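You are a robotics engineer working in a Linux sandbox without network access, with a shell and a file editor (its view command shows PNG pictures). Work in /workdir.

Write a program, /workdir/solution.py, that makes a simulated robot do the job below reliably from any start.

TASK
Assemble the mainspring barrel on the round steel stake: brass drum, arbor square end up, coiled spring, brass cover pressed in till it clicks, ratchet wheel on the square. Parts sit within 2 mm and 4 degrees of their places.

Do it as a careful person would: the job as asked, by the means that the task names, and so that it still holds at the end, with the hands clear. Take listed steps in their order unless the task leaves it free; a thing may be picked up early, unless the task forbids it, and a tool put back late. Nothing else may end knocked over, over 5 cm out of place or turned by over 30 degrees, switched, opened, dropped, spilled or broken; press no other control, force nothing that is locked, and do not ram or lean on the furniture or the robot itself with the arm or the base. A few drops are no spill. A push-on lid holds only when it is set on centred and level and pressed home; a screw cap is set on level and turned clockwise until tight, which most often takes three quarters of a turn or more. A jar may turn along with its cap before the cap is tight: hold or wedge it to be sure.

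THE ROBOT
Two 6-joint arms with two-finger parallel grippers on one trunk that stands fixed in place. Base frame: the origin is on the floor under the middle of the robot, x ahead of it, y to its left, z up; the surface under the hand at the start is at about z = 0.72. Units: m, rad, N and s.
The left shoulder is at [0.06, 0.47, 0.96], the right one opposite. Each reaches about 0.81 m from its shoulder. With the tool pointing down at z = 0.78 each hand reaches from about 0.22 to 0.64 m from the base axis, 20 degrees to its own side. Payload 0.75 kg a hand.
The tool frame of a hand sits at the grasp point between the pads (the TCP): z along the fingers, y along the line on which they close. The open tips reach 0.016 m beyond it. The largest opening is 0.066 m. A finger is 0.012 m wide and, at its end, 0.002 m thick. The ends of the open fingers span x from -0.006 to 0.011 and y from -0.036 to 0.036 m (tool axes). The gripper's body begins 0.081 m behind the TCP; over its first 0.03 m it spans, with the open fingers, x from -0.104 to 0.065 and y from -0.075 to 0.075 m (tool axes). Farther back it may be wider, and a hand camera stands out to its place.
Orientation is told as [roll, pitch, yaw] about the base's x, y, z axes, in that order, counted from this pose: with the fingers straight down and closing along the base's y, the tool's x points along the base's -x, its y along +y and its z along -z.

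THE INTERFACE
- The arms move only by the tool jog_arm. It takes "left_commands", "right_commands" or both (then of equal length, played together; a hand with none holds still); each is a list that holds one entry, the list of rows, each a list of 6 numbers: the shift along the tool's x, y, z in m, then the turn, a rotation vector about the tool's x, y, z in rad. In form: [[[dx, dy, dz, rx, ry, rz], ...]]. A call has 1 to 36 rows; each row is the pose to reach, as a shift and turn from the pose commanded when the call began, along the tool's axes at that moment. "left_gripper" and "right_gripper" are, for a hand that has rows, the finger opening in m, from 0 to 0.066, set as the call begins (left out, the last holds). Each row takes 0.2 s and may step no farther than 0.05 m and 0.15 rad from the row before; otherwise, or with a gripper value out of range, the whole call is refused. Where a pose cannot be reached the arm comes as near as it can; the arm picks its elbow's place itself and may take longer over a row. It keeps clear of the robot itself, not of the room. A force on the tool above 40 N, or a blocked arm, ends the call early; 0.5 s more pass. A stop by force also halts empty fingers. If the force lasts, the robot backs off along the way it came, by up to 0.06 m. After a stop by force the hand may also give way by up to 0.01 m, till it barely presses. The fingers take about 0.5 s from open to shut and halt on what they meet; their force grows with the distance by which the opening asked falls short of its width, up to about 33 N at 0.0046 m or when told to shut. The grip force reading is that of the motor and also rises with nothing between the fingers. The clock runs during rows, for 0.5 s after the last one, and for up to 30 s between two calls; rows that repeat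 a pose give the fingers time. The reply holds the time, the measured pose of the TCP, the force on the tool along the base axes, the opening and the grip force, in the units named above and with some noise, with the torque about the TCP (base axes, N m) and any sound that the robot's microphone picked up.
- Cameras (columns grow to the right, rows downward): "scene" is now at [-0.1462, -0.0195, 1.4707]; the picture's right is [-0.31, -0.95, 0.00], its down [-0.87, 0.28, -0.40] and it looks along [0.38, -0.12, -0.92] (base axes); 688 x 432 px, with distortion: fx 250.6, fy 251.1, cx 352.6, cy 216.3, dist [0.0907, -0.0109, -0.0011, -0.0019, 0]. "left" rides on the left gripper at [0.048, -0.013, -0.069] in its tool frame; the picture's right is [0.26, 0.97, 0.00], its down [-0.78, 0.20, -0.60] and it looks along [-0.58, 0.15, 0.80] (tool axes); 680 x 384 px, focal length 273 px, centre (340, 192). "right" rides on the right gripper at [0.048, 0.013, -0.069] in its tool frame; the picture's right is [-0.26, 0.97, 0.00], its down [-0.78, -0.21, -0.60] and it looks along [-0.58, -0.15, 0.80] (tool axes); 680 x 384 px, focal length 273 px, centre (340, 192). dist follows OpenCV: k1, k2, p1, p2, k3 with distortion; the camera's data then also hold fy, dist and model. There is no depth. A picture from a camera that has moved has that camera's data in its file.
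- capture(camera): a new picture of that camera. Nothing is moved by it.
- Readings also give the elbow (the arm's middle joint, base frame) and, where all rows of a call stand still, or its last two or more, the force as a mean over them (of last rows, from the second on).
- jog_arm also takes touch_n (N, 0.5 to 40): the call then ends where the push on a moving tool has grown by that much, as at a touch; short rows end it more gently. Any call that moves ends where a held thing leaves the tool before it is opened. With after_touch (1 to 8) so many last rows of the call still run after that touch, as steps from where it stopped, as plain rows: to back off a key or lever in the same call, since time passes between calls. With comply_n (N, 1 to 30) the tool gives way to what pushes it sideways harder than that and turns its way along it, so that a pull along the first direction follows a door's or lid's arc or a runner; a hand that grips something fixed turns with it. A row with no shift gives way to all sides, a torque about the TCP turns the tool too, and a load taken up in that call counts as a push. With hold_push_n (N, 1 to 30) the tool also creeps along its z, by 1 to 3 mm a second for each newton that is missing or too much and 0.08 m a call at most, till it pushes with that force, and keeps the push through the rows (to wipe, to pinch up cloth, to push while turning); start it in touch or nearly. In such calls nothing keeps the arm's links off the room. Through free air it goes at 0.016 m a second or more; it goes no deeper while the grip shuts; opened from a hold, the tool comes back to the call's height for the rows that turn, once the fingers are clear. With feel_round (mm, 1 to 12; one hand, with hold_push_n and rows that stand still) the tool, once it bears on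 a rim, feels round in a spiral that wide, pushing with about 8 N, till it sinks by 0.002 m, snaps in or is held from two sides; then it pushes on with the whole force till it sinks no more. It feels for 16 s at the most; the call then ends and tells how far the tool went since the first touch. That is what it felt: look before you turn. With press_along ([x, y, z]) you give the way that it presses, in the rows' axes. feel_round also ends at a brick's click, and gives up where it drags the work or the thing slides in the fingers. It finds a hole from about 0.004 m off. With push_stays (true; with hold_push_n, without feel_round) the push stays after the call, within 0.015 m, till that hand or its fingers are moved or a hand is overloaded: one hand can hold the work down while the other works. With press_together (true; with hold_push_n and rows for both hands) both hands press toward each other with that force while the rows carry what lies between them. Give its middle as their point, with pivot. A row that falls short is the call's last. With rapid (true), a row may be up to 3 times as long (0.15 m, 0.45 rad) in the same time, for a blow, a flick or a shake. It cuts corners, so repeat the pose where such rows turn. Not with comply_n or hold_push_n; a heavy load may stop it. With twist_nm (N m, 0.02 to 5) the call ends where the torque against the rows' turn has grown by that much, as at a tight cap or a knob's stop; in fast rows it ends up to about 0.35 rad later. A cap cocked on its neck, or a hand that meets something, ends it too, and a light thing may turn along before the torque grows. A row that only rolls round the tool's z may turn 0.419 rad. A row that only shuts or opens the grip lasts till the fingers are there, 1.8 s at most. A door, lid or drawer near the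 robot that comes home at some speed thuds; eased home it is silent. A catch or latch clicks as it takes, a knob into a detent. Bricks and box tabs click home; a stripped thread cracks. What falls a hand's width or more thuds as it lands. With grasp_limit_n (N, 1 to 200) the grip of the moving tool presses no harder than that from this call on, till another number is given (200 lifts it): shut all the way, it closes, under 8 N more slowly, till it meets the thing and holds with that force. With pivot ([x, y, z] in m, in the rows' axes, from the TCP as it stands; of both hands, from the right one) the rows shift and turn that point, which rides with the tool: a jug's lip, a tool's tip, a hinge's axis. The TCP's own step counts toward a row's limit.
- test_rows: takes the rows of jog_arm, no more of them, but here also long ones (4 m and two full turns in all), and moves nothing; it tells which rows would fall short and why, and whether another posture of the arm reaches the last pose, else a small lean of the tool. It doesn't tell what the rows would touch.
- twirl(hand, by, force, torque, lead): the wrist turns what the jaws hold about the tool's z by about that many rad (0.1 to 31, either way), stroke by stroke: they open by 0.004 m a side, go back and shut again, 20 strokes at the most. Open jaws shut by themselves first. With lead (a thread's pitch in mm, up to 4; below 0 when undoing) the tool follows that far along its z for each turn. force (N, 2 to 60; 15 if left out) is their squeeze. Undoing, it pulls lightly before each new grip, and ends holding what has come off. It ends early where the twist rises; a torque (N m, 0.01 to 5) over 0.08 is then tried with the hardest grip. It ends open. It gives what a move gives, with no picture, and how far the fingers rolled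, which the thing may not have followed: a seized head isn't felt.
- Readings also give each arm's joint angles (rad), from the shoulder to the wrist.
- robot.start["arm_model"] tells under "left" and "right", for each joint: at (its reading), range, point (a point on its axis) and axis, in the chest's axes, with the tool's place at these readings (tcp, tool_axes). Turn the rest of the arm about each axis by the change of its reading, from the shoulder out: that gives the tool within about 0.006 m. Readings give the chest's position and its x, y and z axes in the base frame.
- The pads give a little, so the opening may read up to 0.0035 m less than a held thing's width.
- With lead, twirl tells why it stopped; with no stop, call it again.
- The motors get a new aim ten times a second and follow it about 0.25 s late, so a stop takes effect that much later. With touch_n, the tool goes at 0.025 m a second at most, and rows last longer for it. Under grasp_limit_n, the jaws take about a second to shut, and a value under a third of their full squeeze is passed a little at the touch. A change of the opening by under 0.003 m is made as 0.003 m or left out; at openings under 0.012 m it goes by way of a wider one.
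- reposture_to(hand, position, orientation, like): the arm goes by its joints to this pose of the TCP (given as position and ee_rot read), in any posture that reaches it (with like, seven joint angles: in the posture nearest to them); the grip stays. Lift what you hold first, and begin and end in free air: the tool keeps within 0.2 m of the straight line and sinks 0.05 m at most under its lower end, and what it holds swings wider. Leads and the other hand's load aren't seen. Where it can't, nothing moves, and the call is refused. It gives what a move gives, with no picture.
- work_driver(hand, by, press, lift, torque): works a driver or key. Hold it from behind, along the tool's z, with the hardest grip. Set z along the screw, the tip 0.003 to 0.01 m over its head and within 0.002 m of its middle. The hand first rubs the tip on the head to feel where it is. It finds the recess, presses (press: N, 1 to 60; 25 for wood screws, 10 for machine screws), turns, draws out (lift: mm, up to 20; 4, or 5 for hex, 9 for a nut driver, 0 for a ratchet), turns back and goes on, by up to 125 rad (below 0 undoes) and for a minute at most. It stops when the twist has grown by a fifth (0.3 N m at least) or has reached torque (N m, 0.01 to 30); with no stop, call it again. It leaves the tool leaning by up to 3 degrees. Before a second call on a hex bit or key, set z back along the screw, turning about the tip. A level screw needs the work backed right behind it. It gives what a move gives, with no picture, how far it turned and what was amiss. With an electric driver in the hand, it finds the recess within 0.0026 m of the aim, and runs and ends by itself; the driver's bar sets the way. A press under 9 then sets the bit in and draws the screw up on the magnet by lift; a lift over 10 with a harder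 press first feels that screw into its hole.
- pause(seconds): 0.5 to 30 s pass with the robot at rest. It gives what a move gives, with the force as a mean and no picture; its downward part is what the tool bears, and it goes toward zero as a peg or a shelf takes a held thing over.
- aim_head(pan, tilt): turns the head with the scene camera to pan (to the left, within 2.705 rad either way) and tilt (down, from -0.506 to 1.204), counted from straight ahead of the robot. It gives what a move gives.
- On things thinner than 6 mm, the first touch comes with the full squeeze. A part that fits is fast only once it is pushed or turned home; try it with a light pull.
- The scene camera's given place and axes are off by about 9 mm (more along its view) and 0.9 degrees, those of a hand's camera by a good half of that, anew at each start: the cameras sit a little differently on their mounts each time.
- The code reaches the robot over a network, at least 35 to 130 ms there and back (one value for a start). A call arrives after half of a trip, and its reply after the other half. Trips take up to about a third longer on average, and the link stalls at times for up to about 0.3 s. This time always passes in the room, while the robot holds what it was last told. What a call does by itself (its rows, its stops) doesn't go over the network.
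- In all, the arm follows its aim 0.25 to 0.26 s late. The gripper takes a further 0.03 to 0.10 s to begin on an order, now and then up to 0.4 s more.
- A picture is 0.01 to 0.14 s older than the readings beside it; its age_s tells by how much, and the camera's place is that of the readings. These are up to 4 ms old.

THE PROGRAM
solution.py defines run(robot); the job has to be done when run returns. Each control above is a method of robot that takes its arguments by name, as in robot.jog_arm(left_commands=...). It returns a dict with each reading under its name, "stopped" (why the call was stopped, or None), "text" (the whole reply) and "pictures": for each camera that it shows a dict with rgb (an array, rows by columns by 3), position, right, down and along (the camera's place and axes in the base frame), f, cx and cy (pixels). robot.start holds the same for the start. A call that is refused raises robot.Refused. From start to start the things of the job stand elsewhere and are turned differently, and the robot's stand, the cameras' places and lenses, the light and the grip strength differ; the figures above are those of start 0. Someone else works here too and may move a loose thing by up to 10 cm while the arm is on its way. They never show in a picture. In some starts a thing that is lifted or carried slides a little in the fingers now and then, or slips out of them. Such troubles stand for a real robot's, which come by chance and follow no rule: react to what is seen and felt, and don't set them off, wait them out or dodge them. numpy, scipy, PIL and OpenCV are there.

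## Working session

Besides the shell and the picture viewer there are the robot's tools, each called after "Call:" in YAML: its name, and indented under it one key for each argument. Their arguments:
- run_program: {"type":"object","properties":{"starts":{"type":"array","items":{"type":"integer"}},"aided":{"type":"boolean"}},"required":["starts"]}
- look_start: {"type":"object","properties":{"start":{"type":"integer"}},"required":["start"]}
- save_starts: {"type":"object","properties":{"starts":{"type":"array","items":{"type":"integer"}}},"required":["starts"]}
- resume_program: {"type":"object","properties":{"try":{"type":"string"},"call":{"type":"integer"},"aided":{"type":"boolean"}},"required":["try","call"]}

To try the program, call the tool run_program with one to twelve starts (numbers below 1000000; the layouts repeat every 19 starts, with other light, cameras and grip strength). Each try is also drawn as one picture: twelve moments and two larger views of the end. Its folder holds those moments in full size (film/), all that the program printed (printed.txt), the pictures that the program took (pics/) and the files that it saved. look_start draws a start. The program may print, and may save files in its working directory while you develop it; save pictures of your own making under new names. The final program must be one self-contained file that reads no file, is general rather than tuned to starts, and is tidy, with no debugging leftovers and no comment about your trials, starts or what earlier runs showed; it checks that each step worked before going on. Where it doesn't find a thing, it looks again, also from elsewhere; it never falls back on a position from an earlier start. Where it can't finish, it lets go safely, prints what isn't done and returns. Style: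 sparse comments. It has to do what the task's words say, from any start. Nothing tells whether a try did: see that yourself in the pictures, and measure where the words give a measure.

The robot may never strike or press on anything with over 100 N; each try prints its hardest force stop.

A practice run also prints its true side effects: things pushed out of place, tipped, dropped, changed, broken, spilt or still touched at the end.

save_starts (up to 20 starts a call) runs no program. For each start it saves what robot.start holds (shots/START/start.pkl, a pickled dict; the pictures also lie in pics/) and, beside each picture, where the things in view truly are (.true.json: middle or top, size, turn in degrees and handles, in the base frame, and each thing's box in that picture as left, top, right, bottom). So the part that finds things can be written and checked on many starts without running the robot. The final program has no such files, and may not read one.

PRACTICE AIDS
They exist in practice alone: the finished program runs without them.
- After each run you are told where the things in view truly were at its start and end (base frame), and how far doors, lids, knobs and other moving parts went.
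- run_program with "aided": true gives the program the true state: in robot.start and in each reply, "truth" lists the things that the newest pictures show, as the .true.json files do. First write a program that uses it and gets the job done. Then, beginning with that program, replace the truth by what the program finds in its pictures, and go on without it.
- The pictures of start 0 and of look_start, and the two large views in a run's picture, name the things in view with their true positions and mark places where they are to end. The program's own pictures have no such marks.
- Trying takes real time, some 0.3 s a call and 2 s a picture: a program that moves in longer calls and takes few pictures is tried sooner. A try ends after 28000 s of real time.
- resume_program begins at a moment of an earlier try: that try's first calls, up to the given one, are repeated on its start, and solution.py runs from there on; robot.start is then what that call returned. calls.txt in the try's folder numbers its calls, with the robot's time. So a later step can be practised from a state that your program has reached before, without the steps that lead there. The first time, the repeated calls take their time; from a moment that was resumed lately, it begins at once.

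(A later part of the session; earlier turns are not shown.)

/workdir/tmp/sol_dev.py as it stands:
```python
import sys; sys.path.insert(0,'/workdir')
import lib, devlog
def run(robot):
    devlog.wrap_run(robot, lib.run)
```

```bash
cd /workdir && cat src/a_base.py src/b2_parts.py src/d_arm.py src/e_hand.py
```

```text
"""Assembles the mainspring barrel on the stake. Lengths are in mm, angles in rad."""
import contextlib
import copy
from collections import namedtuple

import cv2
import numpy as np

UP = np.array([0.0, 0.0, 1.0])
TOOL_DOWN = np.diag([-1.0, 1.0, -1.0])


class Trouble(Exception):
    """A step did not work."""


class Misfit(Trouble):
    """The part has to be taken hold of anew."""


class Lost(Trouble):
    def __init__(self, name):
        super().__init__(f"the {name} was not found")
        self.name = name


def unit(v):
    return v / np.linalg.norm(v, axis=-1, keepdims=True)


def rot(w):
    return cv2.Rodrigues(np.asarray(w, float))[0]


def rotvec(R):
    w = np.array([R[2, 1] - R[1, 2], R[0, 2] - R[2, 0], R[1, 0] - R[0, 1]]) / 2
    s, c = np.linalg.norm(w), (np.trace(R) - 1) / 2
    if s < 1e-4 and c < 0:
        return cv2.Rodrigues(np.ascontiguousarray(R))[0].ravel()
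    return w * np.arctan2(s, c) / max(s, 1e-12)


def proper(R):
    u, _, v = np.linalg.svd(R)
    return u @ v


def pose(R=None, p=(0, 0, 0)):
    T = np.eye(4)
    T[:3, :3] = np.eye(3) if R is None else R
    T[:3, 3] = p
    return T


def inv(T):
    return pose(T[:3, :3].T, -T[:3, :3].T @ T[:3, 3])


def apply(T, P):
    return np.asarray(P, float) @ T[:3, :3].T + T[:3, 3]


def lifted(z):
    return pose(p=(0, 0, z))


def spun(angle):
    return pose(rot(UP * angle))


def shifted(T, d):
    return pose(T[:3, :3], T[:3, 3] + d)


def swing(a, b):
    """The smallest turn that takes direction a to direction b."""
    w = np.cross(a, b)
    s = np.linalg.norm(w)
    return rot(w * np.arctan2(s, a @ b) / max(s, 1e-12))


def angle_between(a, b):
    return np.arctan2(np.linalg.norm(np.cross(a, b)), a @ b)


def wrap(a, period=2 * np.pi):
    return (a + period / 2) % period - period / 2


def from_rpy(e):
    return rot([0, 0, e[2]]) @ rot([0, e[1], 0]) @ rot([e[0], 0, 0]) @ TOOL_DOWN


def to_rpy(R):
    M = R @ TOOL_DOWN
    return [np.arctan2(M[2, 1], M[2, 2]), -np.arcsin(np.clip(M[2, 0], -1, 1)), np.arctan2(M[1, 0], M[0, 0])]


def heading(T):
    return np.arctan2(T[1, 0], T[0, 0])


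def apart(a, b):
    return np.hypot(a[0] - b[0], a[1] - b[1])


def best(scored):
    return max(scored, key=lambda entry: entry[0])
def turned(profile, rings, walls=()):
    """A lathe part. The rings and walls that show are given by their corners in the profile."""
    return Shape([profile[i] for i in rings], [(*profile[i], profile[i + 1][1]) for i in walls], profiles=[profile])


def prism(half, z0, z1):
    edges = loop(square(half, z0)) + loop(square(half, z1)) + list(zip(square(half, z0), square(half, z1)))
    return Shape(lines=edges, boxes=[(half, z0, z1)])


def finger_corners(width, side, back):
    """Near-outer, near-inner and far-inner edge of a finger, so far back from its tip."""
    return np.array([[-4.9 - 0.21 * back, side * (width / 2 + 1.85 + 0.42 * back), back],
                     [-4.9 - 0.30 * back, side * (width / 2 + 0.094 * back), back],
                     [4.9 + 0.35 * back, side * (width / 2 + 0.094 * back), back]])


def finger_tips(width):
    lines = []
    for side in (-1, 1):
        tip, near, far = (finger_corners(width, side, back) for back in (0, 1, 22))
        lines += [(near[0], far[0]), (near[2], far[2]), (tip[1] + [1, 0, 0], tip[2] - [1, 0, 0])]
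    return Shape(lines=lines)


SAW = np.stack([circle(14.5, 3, 24), apply(spun(0.267), circle(17.4, 3, 24))], 1).reshape(-1, 3)
SQUARE_HOLE = Shape(lines=loop(square(2.9, 11)))
TOOTHLESS = turned([(3.2, 0), (15.5, 0), (15.5, 3), (7.5, 3), (7.5, 11), (3.2, 11)], range(2, 6), [3])
SHAPES = {
    "stake": turned([(4.4, 5), (0, 5), (0, 0), (40, 0), (40, 28.8), (39, 29.8), (31.6, 29.8), (30.45, 28.8), (30.45, 26), (4.4, 26)],
                    range(3, 10), [3]),
    "drum": turned([(4.3, 0), (29, 0), (29, 4.7), (26.3, 4.7), (26.3, 23.2), (23.9, 23.2), (23.9, 20), (22, 20), (22, 3.8), (4.8, 3.8)],
                   range(3, 10), [3]),
    "arbor": turned([(0, 0), (4, 0), (4, 12), (7, 12), (7, 26.5), (5.5, 28.5), (4, 28.5), (4, 39.3), (0, 39.3)], range(1, 8), [1, 3, 6])
    + prism(2.65, 39.3, 57),
    "spring": turned([(9.2, 0), (20.2, 0), (20.2, 15), (9.2, 15)], range(4), [1]),
    "cover": turned([(4.05, 0), (23.3, 0), (23.3, 2.6), (8.95, 2.6), (7.9, 3.65), (7.9, 10.7), (4.05, 10.7)], range(1, 7), [4]),
    "ratchet": turned([(0, 0), (14.3, 0), (14.3, 3), (7.5, 3), (7.5, 11), (0, 11)], [3, 4], [3]) + Shape(lines=loop(SAW)) + SQUARE_HOLE,
    "block": prism(30, 0, 22),
}
ARBOR_OVER_BLOCK = Group([(SHAPES["arbor"], np.eye(4))], [(SHAPES["block"], lifted(-10))])
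SHAPES["arbor in block"] = Group([(SHAPES["arbor"], np.eye(4)), (SHAPES["block"], lifted(-10))])

RIM, SPRING_RELEASE = 49.2, 42.8
# Over the table: a part's foot when seated, and where it enters. Over its foot: its top and the finger tips. Its width there.
Part = namedtuple("Part", "seat entry top grasp width")
PARTS = {
    "drum": Part(26.0, 29.8, 23.2, 11.5, 52.6),
    "arbor": Part(17.7, 29.7, 57.0, 23.0, 13.0),
    "spring": Part(29.7, RIM, 15.0, 10.0, 41.2),
    "cover": Part(46.1, 74.7, 10.7, 5.0, 14.5),
    "ratchet": Part(57.0, 74.7, 11.0, 5.3, 13.5),
}
KEYED = ("arbor", "ratchet")
HUBBED = ("cover", "ratchet")
TIPS = pose(TOOL_DOWN, (2.2, 0, 16))
# Friction keeps each joint this far from its aim: while its angle grows, and while it shrinks.
LAGS = 0.001 * np.array([[-1.5, 4, 1, -4, -2, -4], [1.5, 40, 13, 1, 3, 3]])
JOINT_STIFFNESS = 1000 * np.array([150, 265, 227, 20, 37, 10])


class Arm:
    """One arm, steered by its joints. Its frame lies between the finger tips, z up along the hand, x away from the camera."""

    def __init__(self, robot, side):
        self.robot, self.side = robot, side
        self.chain = Chain(robot.start, side)
        self.sag, self.sags = np.eye(4), []
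        self.astray, self.snapped = True, False
        self.learned = np.zeros((2, 6))
        self.read(robot.start)
        self.aim = self.q.copy()

    def read(self, reply):
        self.tool = pose(from_rpy(reply[self.side + "_ee_rot"]), 1000 * np.array(reply[self.side + "_position"]))
        self.q = self.chain.polish(self.tool, np.array(reply[self.side + "_joint angles"])[Chain.JOINTS])
        self.width = 1000 * reply[self.side + "_gripper_width"]
        self.reply = reply  #dev

    @property
    def frame(self):
        return self.tool @ TIPS @ self.sag

    def tool_for(self, frame):
        return frame @ inv(TIPS @ self.sag)

    def joints_for(self, frame):
        return self.chain.inverse(self.tool_for(frame))

    def lags(self, q):
        reach = apart(apply(self.chain.forward(q)[0], self.chain.wrist_in_tool), self.chain.shoulder)
        return LAGS + self.learned + np.outer([2e-5, 6.8e-5], np.eye(6)[1]) * (reach - 450)

    def rows(self, aims):
        back = inv(self.chain.forward(self.aim)[0])
        rows, turn = [], np.zeros(3)
        for q in aims:
            step = back @ self.chain.forward(q)[0]
            w = rotvec(step[:3, :3])
            turn = w if np.linalg.norm(w - turn) < np.pi else w - 2 * np.pi * unit(w)
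            rows.append(np.r_[step[:3, 3] / 1000, turn].tolist())
        return {self.side + "_commands": [rows]}

    def send(self, aims, grip=None, **options):
        if grip is not None:
            options[self.side + "_gripper"] = float(np.clip(grip, 0, 66)) / 1000
        short = []
        for a, b in zip([self.aim, *aims], aims):
            S = inv(self.chain.forward(a)[0]) @ self.chain.forward(b)[0]
            count = 1 + int(max(np.linalg.norm(S[:3, 3]) / 42, np.linalg.norm(rotvec(S[:3, :3])) / 0.13))
            short += list(np.linspace(a, b, count + 1)[1:])
        for i in range(0, len(short), 36):
            before = self.q, self.aim  #dev
            reply = self.robot.jog_arm(**self.rows(short[i:i + 36]), **options)
            self.read(reply)
            self.aim = short[i:i + 36][-1]
            D.MOVES.append((self.side, len(self.robot.log), *before, np.array(short[i:i + 36]), self.q))  #dev
            self.snapped |= "snap" in reply["text"] or "click" in reply["text"]
            if D.extra(reply): D.log("TOLD", D.extra(reply))  #dev
            if reply["stopped"] or "out of reach" in reply["text"]:
                self.aim, self.astray = self.q, True
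                raise Trouble(f"the {self.side} arm stopped short: {reply['stopped'] or 'out of reach'}")

    def resync(self):
        """Where the commanded pose is not known, rises a little to one that is."""
        inward = unit((self.chain.shoulder - self.tool[:3, 3]) * [1, 1, 0])
        for T in (shifted(self.tool, 15 * UP + back * inward) for back in (0, 15, 40)):
            if self.astray:
                with contextlib.suppress(self.robot.Refused):
                    self.read(self.robot.reposture_to(
                        hand=self.side, position=(T[:3, 3] / 1000).tolist(), orientation=to_rpy(T[:3, :3])))
                    self.aim, self.astray = self.chain.polish(T, self.q), False

    def set_grip(self, width, rows=4):
        self.send([self.aim] * rows, width)

    def relax(self):
        self.send([self.q - self.lags(self.q).mean(0)] * 2)

    def line(self, frame, step):
        """Joints along the straight way to a pose."""
        start, goal = self.tool @ TIPS, self.tool_for(frame) @ TIPS
        shift, turn = goal[:3, 3] - start[:3, 3], rotvec(goal[:3, :3] @ start[:3, :3].T)
        count = int(np.ceil(max(np.linalg.norm(shift) / step, np.linalg.norm(turn) / 0.06, 0.1)))
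        path = [self.q]
        for s in np.arange(1, count + 1) / count:
            path.append(self.chain.polish(pose(rot(turn * s) @ start[:3, :3], start[:3, 3] + shift * s) @ inv(TIPS), path[-1]))
        return path[1:]

    def follow(self, path, grip=None, learn=True):
        """Takes the joints along a path, aiming ahead of each by what its friction holds back."""
        anchor, aim, aims = self.q, self.aim, []
        way, run = np.zeros(6), np.zeros(6)
        for q in path:
            moves = np.abs(q - anchor) > [0.0004, 0.002, 0.001, 0.0015, 0.0015, 0.005]
            way = np.where(moves, np.sign(q - anchor), way)
            run = run * (run * way > 0) + moves * (q - anchor)
            anchor = np.where(moves, q, anchor)
            aim = np.where(way == 0, aim, q - np.where(way > 0, *self.lags(q)))
            aims.append(aim)
        self.send(aims + [aim], grip)
        if learn:
            self.learned += 0.25 * np.array([run > 0.015, run < -0.015]) * np.clip(self.q - path[-1], -0.006, 0.006)

    def glide(self, frame, step=12.0, grip=None):
        self.follow(self.line(frame, step), grip)

    def levers(self, point):
        """How a point of the hand moves and turns with each joint."""
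        T, J = self.chain.forward(self.q)
        return np.vstack([J[:3] + np.cross(J[3:].T, apply(self.frame, point) - T[:3, 3]).T, J[3:]])

    def lean_on(self, force, point):
        """The change of aim that adds this force at a point of the hand."""
        return self.levers(point)[:3].T @ force / JOINT_STIFFNESS

    def sink(self, frame, point=(0, 0, 0), give=5.5):
        """Takes a point of the hand down to its place in a pose, the elbow still. Tells whether it got there unhindered."""
        goal, now = apply(frame, point), apply(self.frame, point)
        z, stalls = now[2], 0
        while now[2] > goal[2] + 1.2 and stalls < 3:
            z = max(goal[2], min(z, now[2]) - 3.6, now[2] - give)
            miss = np.r_[goal[:2] - now[:2], z - now[2], 40 * rotvec(frame[:3, :3] @ self.frame[:3, :3].T)]
            step = np.linalg.lstsq(self.levers(point) * np.outer([1, 1, 1, 40, 40, 40], [1, 1, 0, 1, 1, 1]), miss, rcond=None)[0]
            step[1] = max(step[1], 0.0025)
            self.follow([self.q + step * s for s in (0.33, 0.67, 1)], learn=False)
            before, now = now, apply(self.frame, point)
            stalls = stalls + 1 if before[2] - now[2] < 0.7 else 0
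            D.log("  sink", now - goal, "lag", 1000 * (self.q - self.aim))  #dev
        return stalls < 3

    def sidestep(self, goal, point):
        """The steps of two joints that bring a point of the hand over a place."""
        J, step = self.levers(point)[:2], np.zeros(6)
        pair = [0, max((3, 4), key=lambda j: abs(np.linalg.det(J[:, [0, j]])))]
        step[pair] = np.linalg.solve(J[:, pair], (goal - apply(self.frame, point))[:2])
        return step

    def trim(self, floor, point, within):
        """Brings a point of the hand straight over a place by the readings."""
        push = np.zeros(6)
        for _ in range(6):
            now, J = apply(self.frame, point), self.levers(point)[:3]
            D.log("  trim", now - floor, "lag", 1000 * (self.q - self.aim))  #dev
            step = self.sidestep(floor, point)
            if now[2] + J[2] @ step < floor[2]:
                step[1] = (floor[2] + 2 - now[2] - J[2] @ step) / J[2, 1]
            elif apart(floor, now) < within:
                return
            step *= np.abs(step) * np.linalg.norm(J, axis=0) > 0.5 * within
            push *= np.sign(push) == np.sign(step)
            before = self.q
            self.send([np.where(step == 0, self.aim, self.q + step + push - np.where(step > 0, *self.lags(self.q)))] * 2)
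            stuck = (self.q - before) * np.sign(step) < 0.4 * np.abs(step)
            push = stuck * (push + np.sign(step) * [0.001, 0.004, 0, 0.002, 0.0025, 0])
        D.log("  trim end", apply(self.frame, point) - floor)  #dev

    def stir(self, goal, point, force):
        """Bears down lightly and wobbles a point of the hand about a place."""
        lags = self.lags(self.q)
        middle = self.q + self.sidestep(goal, point) - lags.mean(0)
        middle[1] = self.q[1] - lags[0, 1] + self.lean_on(-4 * UP, point)[1]
        sizes = [min(force, 0.4 * i, 0.6 * (34 - i)) for i in range(35)]
        self.send([middle + self.lean_on(rot(UP * 0.6 * i)[0] * size, point) * [1, 0, 0, 1, 1, 0] for i, size in enumerate(sizes)])

    def reaches(self, frames):
        aims = [self.joints_for(frame) for frame in frames]
        if any(q is None for q in aims):
            return False
        aims = [*np.linspace(self.aim, aims[0], 7)[1:], *aims[1:]]
        return "fall short" not in self.robot.test_rows(**self.rows(aims))["text"]

    def travel(self, frame, grip=None):
        """Swings to a pose by the joints, over the way's lower end."""
        goal = self.joints_for(frame)
        if goal is not None and self.sags:
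            self.sag = best((-np.linalg.norm(q - goal), sag) for q, sag in self.sags[::-1])[1]
            goal = self.joints_for(frame)
        if goal is None:
            raise Trouble("a pose is out of reach")
        floor = min(self.frame[2, 3], frame[2, 3])
        arch = min(15, 0.15 * apart(self.frame[:3, 3], frame[:3, 3]))
        path, last = [], self.tool
        fine = int(np.abs(goal - self.q).max() / 0.015) + 2
        for i in range(1, fine + 1):
            q = self.q + (goal - self.q) * i / fine
            T = self.chain.forward(q)[0]
            T = shifted(T, UP * max(0.0, floor + arch * min(1, 4 * i / fine, 4 - 4 * i / fine) - (T @ TIPS)[2, 3]))
            gentle = min(1.0, 0.4 + 0.3 * len(path), 0.3 + 0.06 * (fine - i))
            if i == fine or np.linalg.norm(T[:3, 3] - last[:3, 3]) > 18 * gentle \
                    or np.linalg.norm(rotvec(T[:3, :3].T @ last[:3, :3])) > 0.085 * gentle:
                path.append(self.chain.polish(T, q))
                last = T
        self.follow(path, grip)
class Hand(Arm):
    """An arm with its camera, and the part that it holds."""

    def __init__(self, robot, side):
        super().__init__(robot, side)
        picture = robot.start["pictures"][side]
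        camera = pose(proper(np.c_[picture["right"], picture["down"], picture["along"]]), 1000 * np.array(picture["position"]))
        self.nominal = self.tips = inv(camera) @ self.tool @ TIPS
        self.outward = 1 if side == "left" else -1
        self.cargo = self.held = None

    @property
    def camera(self):
        return self.frame @ inv(self.tips)

    def picture(self):
        return View(self.robot.capture(camera=self.side)["pictures"][self.side])

    def park(self):
        aside = pose(rot([0, 0.3, 0]), (400, 520 * self.outward, 1000))
        if np.linalg.norm((aside - self.frame)[:3, 3]) > 40:
            self.travel(aside)

    def get_ready(self):
        shots = [(View(self.robot.start["pictures"][self.side]), 1000 * self.robot.start[self.side + "_gripper_width"])]
        self.resync()
        self.park()
        for opening in (40, 66):
            self.set_grip(opening)
            shots.append((self.picture(), self.width))
        self.calibrate(shots)

    def calibrate(self, shots):
        """Finds where the finger tips are in the camera's frame, from pictures and their openings."""
        prior = Prior(self.nominal, 8, 8, 0.006, 0.006)
        shots = [(view, finger_tips(width)) for view, width in shots]
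        tries = [view.fit(shape, T, prior, (4, 3, 2, 1.4, 1, 0.7, 0.5, 0.4))
                 for view, shape in shots for T in view.candidates(shape, self.nominal, 22, 14, count=2)]
        score, self.tips = best([(0.0, self.nominal)] + [(np.mean([view.score(shape, T) for view, shape in shots]), T) for T in tries])
        D.log("calibrated", self.side, score, (inv(self.nominal) @ self.tips)[:3, 3])  #dev

    def look(self):
        """A picture without the fingers."""
        view = self.picture()
        fingers = [np.vstack([finger_corners(self.width, side, back) for back in (0, 62)]) for side in (-1, 1)]
        rest = view.without(view.hull(apply(self.tips, fingers[0])) | view.hull(apply(self.tips, fingers[1])))
        if self.cargo == "arbor":
            rest.free |= view.free & view.hull(apply(self.tips @ self.held, np.vstack([circle(4.5, 45), circle(5.5, 58)])))
        return rest

    def level(self, T):
        """Corrects the readings by a thing that stands upright at this pose in the camera's frame."""
        self.sag = self.sag @ pose(swing((inv(self.tips) @ T)[:3, 2], self.frame[2, :3]))
        self.sags = [(q, sag) for q, sag in self.sags if np.linalg.norm(q - self.q) > 0.3] + [(self.q, self.sag)]

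    def holds(self):
        return self.cargo is not None and self.width > 3

    def grip(self, name, place):
        self.relax()
        self.set_grip(0, 6)
        held = inv(self.frame) @ place
        self.cargo, self.held = name, shifted(held, [0, -apply(held, UP * PARTS[name].grasp)[1], 0])
        D.log("gripped", self.width, inv(held)[:3, 3], self.reply[self.side + "_finger_force"])  #dev
        if abs(self.width - PARTS[name].width) > 3.5:
            self.let_go()
            raise Lost(name)

    def let_go(self, gap=14):
        """Opens the fingers. Where they wedge in a recess, they come out of it first."""
        opening = min(66, max(self.width, PARTS[self.cargo].width) + gap)
        for _ in range(3):
            self.set_grip(opening)
            D.log("opened", self.width - opening)  #dev
            if self.width > opening - 1.0:
                break
            self.set_grip(self.width - 3.2)
            self.glide(shifted(self.frame, 2.5 * UP), 1.5)
        self.cargo = self.held = None

    def lowest(self):
        return apply(self.frame, square(1, 0) * [4.9, self.width / 2 + 1.85, 0])[:, 2].min()

    def rise(self, z):
        """Straight up, slowly at first, till the tips or what they hold are at this height."""
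        for most, step in ((18, 3), (np.inf, 10)):
            short = z - (self.frame @ self.held if self.cargo else self.frame)[2, 3]
            if short > 3:
                self.glide(shifted(self.frame, UP * min(short, most)), step)

    def look_past_cargo(self):
        """Finds how the part sits in the fingers now, and returns the rest of the picture."""
        view = self.look()
        if self.cargo is None:
            return view
        shape = SHAPES[self.cargo]
        fit, T = recognise(view, self.cargo, shape, self.tips @ self.held, 4, 4, 0.015 if self.cargo == "spring" else 0.04)
        D.log("held", self.cargo, fit, inv(inv(self.tips) @ T)[:3, 3], "tilt", np.degrees(np.arcsin((inv(self.tips) @ T)[:2, 2])), "spin", np.degrees(heading(inv(self.tips) @ T)), "w", self.width)  #dev
        if fit < 0.8 or not self.holds():
            raise Trouble(f"the {self.cargo} does not sit well in the fingers")
        self.held = inv(self.tips) @ T
        if self.cargo != "arbor" and PARTS[self.cargo].top - inv(self.held)[2, 3] < (1.5 if self.cargo == "spring" else 3):
            raise Misfit(f"the {self.cargo} has slid to the very tips of the fingers")
        return view.without(view.silhouette(shape, T) | view.hull(apply(T, SAW)) * (self.cargo == "ratchet"))
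```

```bash
cd /workdir && cat src/b3_view.py src/f_plan.py src/g_survey.py
```

```text
COLOUR_AXES = np.array([[0.33, 0.34, 0.33], [0.9, -0.9, 0.0], [0.4, 0.4, -0.8]], np.float32)


def sample(image, uv):
    uv = np.asarray(uv, np.float32).reshape(len(uv), -1, 2)
    return cv2.remap(image, uv, None, cv2.INTER_LINEAR, borderMode=cv2.BORDER_CONSTANT)


def slopes(image):
    return [cv2.Scharr(image, cv2.CV_32F, dx, 1 - dx, scale=1 / 32) for dx in (1, 0)]


class View:
    """A picture in which shapes are looked for. Poses are in the camera's frame."""

    def __init__(self, picture):
        self.rgb = picture["rgb"].astype(np.float32)
        self.K = np.array([[picture["f"], 0, picture["cx"] - 0.5], [0, picture["f"], picture["cy"] - 0.5], [0, 0, 1]])
        self.f = picture["f"]
        self.levels = [cv2.GaussianBlur(self.rgb, (0, 0), 0.55) @ COLOUR_AXES.T]
        for _ in range(2):
            self.levels.append(cv2.pyrDown(self.levels[-1]))
        self.gx, self.gy = slopes(self.levels[0])
        self.free = np.zeros(self.rgb.shape[:2], np.uint8)
        self.free[3:-3, 3:-3] = 1

    def softened(self, blur):
        new = copy.copy(self)
        new.levels = [cv2.GaussianBlur(level, (0, 0), blur / 2 ** i) for i, level in enumerate(self.levels)]
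        new.gx, new.gy = slopes(new.levels[0])
        return new

    def project(self, P):
        return P[..., :2] / np.maximum(P[..., 2:], 1.0) * self.f + self.K[:2, 2]

    def hull(self, P):
        out = np.zeros_like(self.free)
        uv = np.clip(self.project(P), -3000, 3000)
        return cv2.fillConvexPoly(out, cv2.convexHull(np.round(uv).astype(np.int32)), 1)

    def silhouette(self, shape, T):
        out = np.zeros_like(self.free)
        for face in shape.faces:
            a, b = (np.round(self.project(apply(T, circle(*corner)))).astype(np.int32) for corner in face)
            for quad in np.stack([a, b, np.roll(b, 1, 0), np.roll(a, 1, 0)], 1):
                cv2.fillConvexPoly(out, cv2.convexHull(quad), 1)
        for half, low, high in shape.boxes:
            out |= self.hull(apply(T, np.vstack([square(half, low), square(half, high)])))
        return out

    def without(self, mask, margin=2):
        new = copy.copy(self)
        new.free = self.free & (1 - cv2.dilate(mask, np.ones((2 * margin + 1,) * 2, np.uint8)))
        return new

    def outline(self, shape, T, gap=2.0):
        """The shape's edge points that are in plain view, and the share of all that they make up."""
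        depth = apply(T, shape.corners().mean(0))[2]
        P, ways = shape.edges(inv(T)[:3, 3], gap * max(depth, 30) / self.f)
        if not len(P):
            return P, ways, 0.0
        free = sample(self.free, self.project(apply(T, P))).ravel() > 0
        return P[free], ways[free], free.mean()

    def crossings(self, T, P, ways, reach):
        """For each edge point: its place and normal in the picture, and the picture's edges along that normal."""
        X = apply(T, P)
        uv = self.project(X)
        t = unit(self.project(X + 0.1 * ways @ T[:3, :3].T) - uv + 1e-9)
        n = t[:, ::-1] * [-1, 1]
        s = np.arange(-np.ceil(reach) - 1, np.ceil(reach) + 1.01, 0.5)
        at = uv[:, None] + s[:, None] * n[:, None]
        gx, gy = (sum(sample(g, at + k * t[:, None]) for k in (-1, 0, 1)) / 3 for g in (self.gx, self.gy))
        across, along = (np.linalg.norm(gx * d[:, None, :1] + gy * d[:, None, 1:], axis=2) for d in (n, t))
        before, peak, after = across[:, :-4], across[:, 2:-2], across[:, 4:]
        crest = (peak >= across[:, 1:-3]) & (peak > across[:, 3:-1])
        offset = s[2:-2] + np.clip(0.5 * (before - after) / np.minimum(before - 2 * peak + after, -1e-3), -0.6, 0.6)
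        along = along[:, 2:-2]
        strength = crest * np.maximum(peak ** 2 - 3 * along ** 2, 0) / (peak ** 2 + along ** 2 + 25)
        return X, n, offset, strength

    def score(self, shape, T):
        P, ways, share = self.outline(shape, T)
        if len(P) < 12:
            return 0.0
        _, _, offset, strength = self.crossings(T, P, ways, 1)
        return float((strength * np.exp(-0.5 * (offset / 0.6) ** 2)).max(1).mean() * min(1, 0.7 + share))

    def fit(self, shape, T, prior, spreads=(2.0, 1.4, 1.0, 0.7, 0.5, 0.4)):
        """Moves the shape till its edges lie on the picture's."""
        for i, spread in enumerate(spreads):
            if i % 3 == 0:
                P, ways, _ = self.outline(shape, T)
            if len(P) < 12:
                break
            X, n, offset, strength = self.crossings(T, P, ways, 2.2 * spread)
            pull = np.c_[n, -(n * X[:, :2]).sum(1) / X[:, 2]] * (self.f / X[:, 2:]) @ T[:3, :3]
            J = np.c_[pull, np.cross(P - prior.pivot, pull)]
            error, stiffness = prior.pull(T)
            x = np.zeros(6)
            for _ in range(3):
                w = strength * np.exp(-0.5 * ((offset - (J @ x)[:, None]) / spread) ** 2)
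                w /= (w.sum(1, keepdims=True) + 0.15) * max(1.0, spread) ** 2
                x = np.linalg.solve(J.T * w.sum(1) @ J + stiffness, J.T @ (w * offset).sum(1) - stiffness @ error)
            T = T @ prior.step(x)
        return T

    def settle(self, shape, T, prior):
        """The best of several fits, begun around T. Returns its score and pose."""
        def rated(T):
            return self.score(shape, T) * prior.credit(T), T

        kept = best(rated(self.fit(shape, T, p, (3.0, 2.2, 1.6, 1.2, 0.8, 0.5))) for p in (prior, prior.untiltable()))
        tilt = min(prior.tilt, 0.05)
        for _ in range(2):
            before, T = kept
            pivot = apply(T, prior.pivot)
            nudges = [shifted(T, pivot * s * min(0.03, prior.along / pivot[2])) for s in (-1, 1)]
            nudges += [T @ prior.step(s * tilt * np.eye(6)[i]) for i in (3, 4) for s in (-1, 1) if tilt > 0.015]
            for N in nudges:
                kept = best([kept, rated(self.fit(shape, N, prior, (1.4, 0.9, 0.6)))])
            if kept[0] < before + 0.02:
                break
        return rated(self.fit(shape, kept[1], prior, (0.6, 0.5, 0.4)))

    def shake(self, shape, kept, prior, enough):
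        """Fits anew from all round a scored pose, since one ring of a shape may have taken another's place."""
        for nudge in np.random.default_rng(0).normal(size=(80, 6)) * [1.5, 1.5, 5, 0.06, 0.06, 0]:
            if kept[0] < enough:
                T = self.fit(shape, kept[1] @ prior.step(nudge), prior, (2.2, 1.6, 1.2, 0.8, 0.6, 0.5))
                kept = best([kept, (self.score(shape, T) * prior.credit(T), T)])
        return kept

    def candidates(self, shape, T, reach, depth_error, spins=(0.0,), count=4):
        """The likeliest poses of the shape on the plane of T, within reach of it."""
        corners = shape.corners()
        middle = corners[:, 2].mean()
        grain = np.hypot(corners[:, 0], corners[:, 1]).max() / 20
        height = inv(T)[2, 3] - middle
        tile = min(2 * reach, 0.25 * height)
        steps = int(np.ceil(reach / tile - 0.5))
        scales = 1 + 0.05 * np.arange(-round(30 * depth_error / height), round(30 * depth_error / height) + 1)
        found = []
        for x, y in tile * (np.mgrid[-steps:steps + 1, -steps:steps + 1].reshape(2, -1).T):
            if np.hypot(x, y) < reach + 0.7 * tile:
                found += self.search_tile(shape, T @ pose(p=(x, y, 0)), middle, tile, grain, scales, spins)
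        kept = []
        for _, C in sorted(found, key=lambda f: -f[0]):
            spot = self.project(apply(C, UP * middle))
            if len(kept) < count and all(np.linalg.norm(spot - s) > 3 * grain * self.f / C[2, 3] for s, _ in kept):
                kept.append((spot, C))
        return [C for _, C in kept]

    def search_tile(self, shape, T, middle, tile, grain, scales, spins):
        eye, centre = inv(T)[:3, 3], apply(T, UP * middle)
        spot = self.project(centre)
        margin = 0.5 * tile * self.f / max(centre[2], 1)
        if centre[2] < 30 or np.any(spot < -margin) or np.any(spot > np.add(self.free.shape[::-1], margin)) \
                or np.hypot(eye[0], eye[1]) > 2.2 * (eye[2] - middle):
            return []
        templates = []
        for spin in spins:
            P, ways = (v @ spun(spin)[:3, :3].T for v in shape.edges(apply(spun(-spin), eye), 1.5 * grain))
            a, b = ((eye + (X - eye) * (middle - eye[2]) / (X[:, 2:] - eye[2]))[:, :2] for X in (P, P + 0.1 * ways))
            twice = 2 * np.arctan2(*(b - a).T[::-1])
            templates += [(spin, s, a * s / grain, -np.cos(twice), -np.sin(twice)) for s in scales]
        shift = int(tile / grain / 2) + 2
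        half = int(max(np.abs(t[2]).max() for t in templates)) + 2
        size = 2 * (half + shift) + 1
        plane = np.array([[grain, 0, -grain * (half + shift)], [0, grain, -grain * (half + shift)], [0, 0, 1]])
        H = self.K @ np.c_[T[:3, :2], centre] @ plane
        level = int(np.clip(np.log2(grain * self.f / centre[2]) + 0.5, 0, 2))
        flags = cv2.INTER_LINEAR | cv2.WARP_INVERSE_MAP
        top = cv2.warpPerspective(self.levels[level], np.diag([0.5 ** level, 0.5 ** level, 1]) @ H, (size, size), flags=flags)
        free = cv2.erode(cv2.warpPerspective(self.free, H, (size, size), flags=flags), np.ones((3, 3), np.uint8))
        if free.mean() < 0.15:
            return []
        gx, gy = slopes(cv2.GaussianBlur(top, (0, 0), 0.5))
        xx, yy, xy = (gx * gx).sum(2), (gy * gy).sum(2), (gx * gy).sum(2)
        plus, cross = (free * m / (xx + yy + 36) for m in (xx - yy, 2 * xy))
        found = []
        for spin, s, uv, cos, sin in templates:
            u, v = np.round(uv + half).astype(int).T
            response = 0
            for field, weights in ((plus, cos), (cross, sin)):
                kernel = np.zeros((2 * half + 1,) * 2, np.float32)
                np.add.at(kernel, (v, u), weights / len(u))
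                response = response + cv2.matchTemplate(field, kernel, cv2.TM_CCORR)
            _, value, _, at = cv2.minMaxLoc(response)
            C = T @ pose(p=np.r_[(np.array(at) - shift) * grain, 0]) @ spun(spin)
            found.append((value, shifted(C, apply(C, UP * middle) * (1 / s - 1))))
        return found


class Prior:
    """A pose as expected, and by how much it may be off: across, along its z, in tilt and in spin."""

    def __init__(self, T, across, along, tilt, spin=1e-4, height=0.0):
        self.T, self.along, self.tilt, self.pivot = T, along, tilt, UP * height
        self.stiffness = np.diag(1 / np.array([across, across, along, tilt, tilt, spin]) ** 2)

    def step(self, x):
        R = rot(x[3:])
        return pose(R, x[:3] + self.pivot - R @ self.pivot)

    def pull(self, T):
        shift = (apply(T, self.pivot) - apply(self.T, self.pivot)) @ T[:3, :3]
        axis = self.T[:3, 2] @ T[:3, :3]
        return np.r_[shift, axis[1], -axis[0], 0], self.stiffness

    def credit(self, T):
        error, stiffness = self.pull(T)
        return 1 / (1 + (error @ stiffness @ error / 30) ** 2)

    def untiltable(self):
        new = copy.copy(self)
        new.stiffness = self.stiffness * [1, 1, 1, 300, 300, 1]
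        return new


def recognise(view, name, shape, T, reach, depth, tilt):
    """Looks for a thing near a pose in the camera's frame. Returns the fit, over 1 where it is good, and the pose."""
    middle, wide = shape.corners()[:, 2].mean(), reach > 20
    if name == "spring":
        view = view.softened(1.0)
    spins = np.arange(12) * np.pi / 24 if wide and name == "arbor" else (0.0,)
    starts = view.candidates(TOOTHLESS if name == "ratchet" else shape, T, reach, depth, spins, 4 if wide else 2) + [T]
    if name == "ratchet" and wide:
        starts = [view.settle(TOOTHLESS, C, Prior(C, 8, depth, tilt, height=middle))[1] for C in starts]
        starts = [C @ spun(k * np.pi / 36) for C in starts for k in range(3)]
    spin, upright = 0.1 if name in KEYED else 1e-4, T[:3, :3]
    score, T = best(view.settle(shape, C, Prior(C, 8, depth, tilt, spin, middle)) for C in starts)
    if wide and name != "spring" and score > 0.2:
        score, T = view.shake(shape, (score, T), Prior(pose(upright, T[:3, 3]), 8, 1.5 * depth, tilt, spin, middle), 0.54)
    if name == "ratchet":
        hole, T = best((view.score(SQUARE_HOLE, U), U) for U in (T @ spun(k * np.pi / 12) for k in range(-2, 4)))
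        score += hole
    D.show(view, [(shape, T)], f"{name} {score:.2f}")  #dev
    return score / {"ratchet": 0.52, "spring": 0.33}.get(name, 0.36), T
CLEAR = 92.0
YAWS = np.arange(48) * np.pi / 24


def planned_hold(hand, name, *places):
    """How to hold a part for work at these places: near the tips' low corner, leaning so that the camera is over it."""
    far = max(apart(hand.chain.shoulder, T[:3, 3]) for T in places)
    return inv(pose(rot([0, np.interp(far, (610, 690), (0.45, 0.62)), 0]), (-2.5, 0, PARTS[name].grasp)))


def stance(yaw, point, held):
    """The hand's pose that has a part, held like this, upright at a point."""
    R = swing(held[:3, 2], UP)
    R = rot(UP * (yaw - heading(R))) @ R
    return pose(R, point - R @ held[:3, 3])


def strain(q):
    """How badly a posture suits fine work: stretched, near a joint's end, or with a wrist that can flop."""
    excess = [0.9 - q[2], 0.8 - q[4], q[4] - 1.9, abs(q[5]) - 2.5, abs(q[3]) - 1.0, 0.25 - abs(q[3])]
    return np.sum((np.maximum(excess, 0) * [6, 4, 5, 6, 2, 2]) ** 2)


def crowding(frame, opening, obstacles):
    """How near the fingers and the gripper's body come to the points."""
    x, y, z = apply(inv(frame), obstacles).T
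    fingers = np.max([np.abs(x) - 5 - 0.35 * z, np.abs(y) - opening / 2 - 2 - 0.42 * z, -z], 0)
    body = np.max([97 - z, x - 106, -63 - x, np.abs(y) - 75], 0)
    return (max(0.0, 20 - np.minimum(fingers, body).min(initial=99)) / 5) ** 2


def effort(hand, frames, obstacles, opening):
    """The cost of work at these poses. The last of them is the lowest."""
    joints = [hand.joints_for(frame) for frame in frames]
    if any(q is None for q in joints) or np.ptp(joints, axis=0).max() > 2:
        return np.inf
    return max(strain(q) for q in joints) + 0.05 * np.abs(joints[0] - hand.q).sum() + crowding(frames[-1], opening, obstacles)
TABLE = 720.0
WOOD = np.array([0.15, -0.002, 6.26])
# A thing's radius and middle height; its tint against the table's (red over blue, green, lightness) and that tint's spread.
Look = namedtuple("Look", "radius height tint spread")
LOOKS = {
    "stake": Look(42, 16, (-0.155, -0.007, -0.3), (0.06, 0.014, 0.35)),
    "drum": Look(28, 11, (0.21, 0.036, -0.45), (0.09, 0.022, 0.5)),
    "spring": Look(22, 8, (-0.235, -0.033, -0.9), (0.08, 0.025, 0.4)),
    "arbor": Look(35, 12, (-0.03, -0.025, -0.45), (0.07, 0.013, 0.3)),
    "cover": Look(22, 2, (0.04, 0.038, -0.13), (0.07, 0.014, 0.4)),
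    "ratchet": Look(16, 3, (-0.13, -0.005, -0.2), (0.06, 0.014, 0.4)),
}


def tints(rgb):
    red, green, blue = np.moveaxis(rgb, -1, 0)
    total = red + green + blue + 30
    return np.stack([(red - blue) / total, (green - (red + blue) / 2) / total, np.log(total)], -1)


def blue_share(view, points):
    uv = view.project(points)
    free = sample(view.free, uv).ravel() > 0
    return (free & (tints(sample(view.rgb, uv))[:, 0, 0] < 0.02)).sum() / max(free.sum(), 1)


def ring_mean(image, inner, outer):
    """Around each pixel. Complex values are directions at twice their angle, and count as far as they point outward."""
    span = np.arange(-int(outer) - 1, int(outer) + 2)
    z = span + 1j * span[:, None]
    kernel = 1.0 * (np.abs(z) >= inner) * (np.abs(z) <= outer)
    kernel = kernel / kernel.sum() * (np.exp(2j * np.angle(z)) if np.iscomplexobj(image) else 1)
    return cv2.filter2D(image.real, -1, kernel.real) + cv2.filter2D(image.imag, -1, kernel.imag)


class Survey:
    """The head camera's picture as a map of the table."""

    CELL = 2.0

    def __init__(self, picture):
        self.eye = 1000 * np.array(picture["position"])
        x, y = np.mgrid[190:760:self.CELL, -500:500:self.CELL]
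        self.grid = np.dstack([x, y, np.full_like(x, TABLE)])
        rays = (self.grid - self.eye).reshape(-1, 3) @ proper(np.c_[picture["right"], picture["down"], picture["along"]])
        K = np.array([[picture["f"], 0, picture["cx"] - 0.5], [0, picture.get("fy", picture["f"]), picture["cy"] - 0.5], [0, 0, 1]])
        uv = cv2.projectPoints(rays, np.zeros(3), np.zeros(3), K, np.array(picture.get("dist", np.zeros(5)), float))[0]
        top = sample(picture["rgb"].astype(np.float32), uv.reshape(*x.shape, 2))
        gx, gy = slopes(cv2.GaussianBlur(top @ COLOUR_AXES.T, (0, 0), 1.0))
        self.edges = ((gx + 1j * gy) ** 2).sum(2) / ((gx ** 2 + gy ** 2).sum(2) + 9)
        self.tint = tints(top)
        # Glare and cast change the bright wood more than they change the things on it.
        wood = np.median(self.tint[(x > 300) & (x < 600) & (np.abs(y) < 300)], axis=0)
        self.tint -= WOOD + (wood - WOOD) * [0.7, 0.5, 0.7]
        self.handy = np.clip((720 - np.maximum(x + 60, np.hypot(x - 60, np.abs(y) - 470))) / 60, 0.05, 1)

    def find(self, look, doubted):
        """The likeliest place of a thing. Doubted holds the middles and radii of areas that count less."""
        alike = np.exp(-0.5 * (((self.tint - look.tint) / look.spread) ** 2).sum(2)).astype(np.float32)
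        r = look.radius / self.CELL
        inside, around = ring_mean(alike, 0, r), ring_mean(alike, 1.1 * r + 2, 1.1 * r + 8)
        response = np.maximum(inside - 1.5 * around, 0.3 * inside)
        response *= self.handy * ring_mean(self.edges, 0.85 * r - 0.7, 1.15 * r + 0.7)
        feet = self.grid + (self.eye - self.grid) * [1, 1, 0] * look.height / (self.eye[2] - TABLE)
        for point, radius in doubted:
            response[apart(np.moveaxis(feet, -1, 0), point) < radius] *= 0.2
        self.peak, self.response, self.feet = response.max(), response, feet  #dev
        return feet.reshape(-1, 3)[response.argmax()]
```

```bash
cd /workdir && cp tmp/sol_dev.py solution.py && python3 -c "import solution; print('ok')"
```

```text
ok
```

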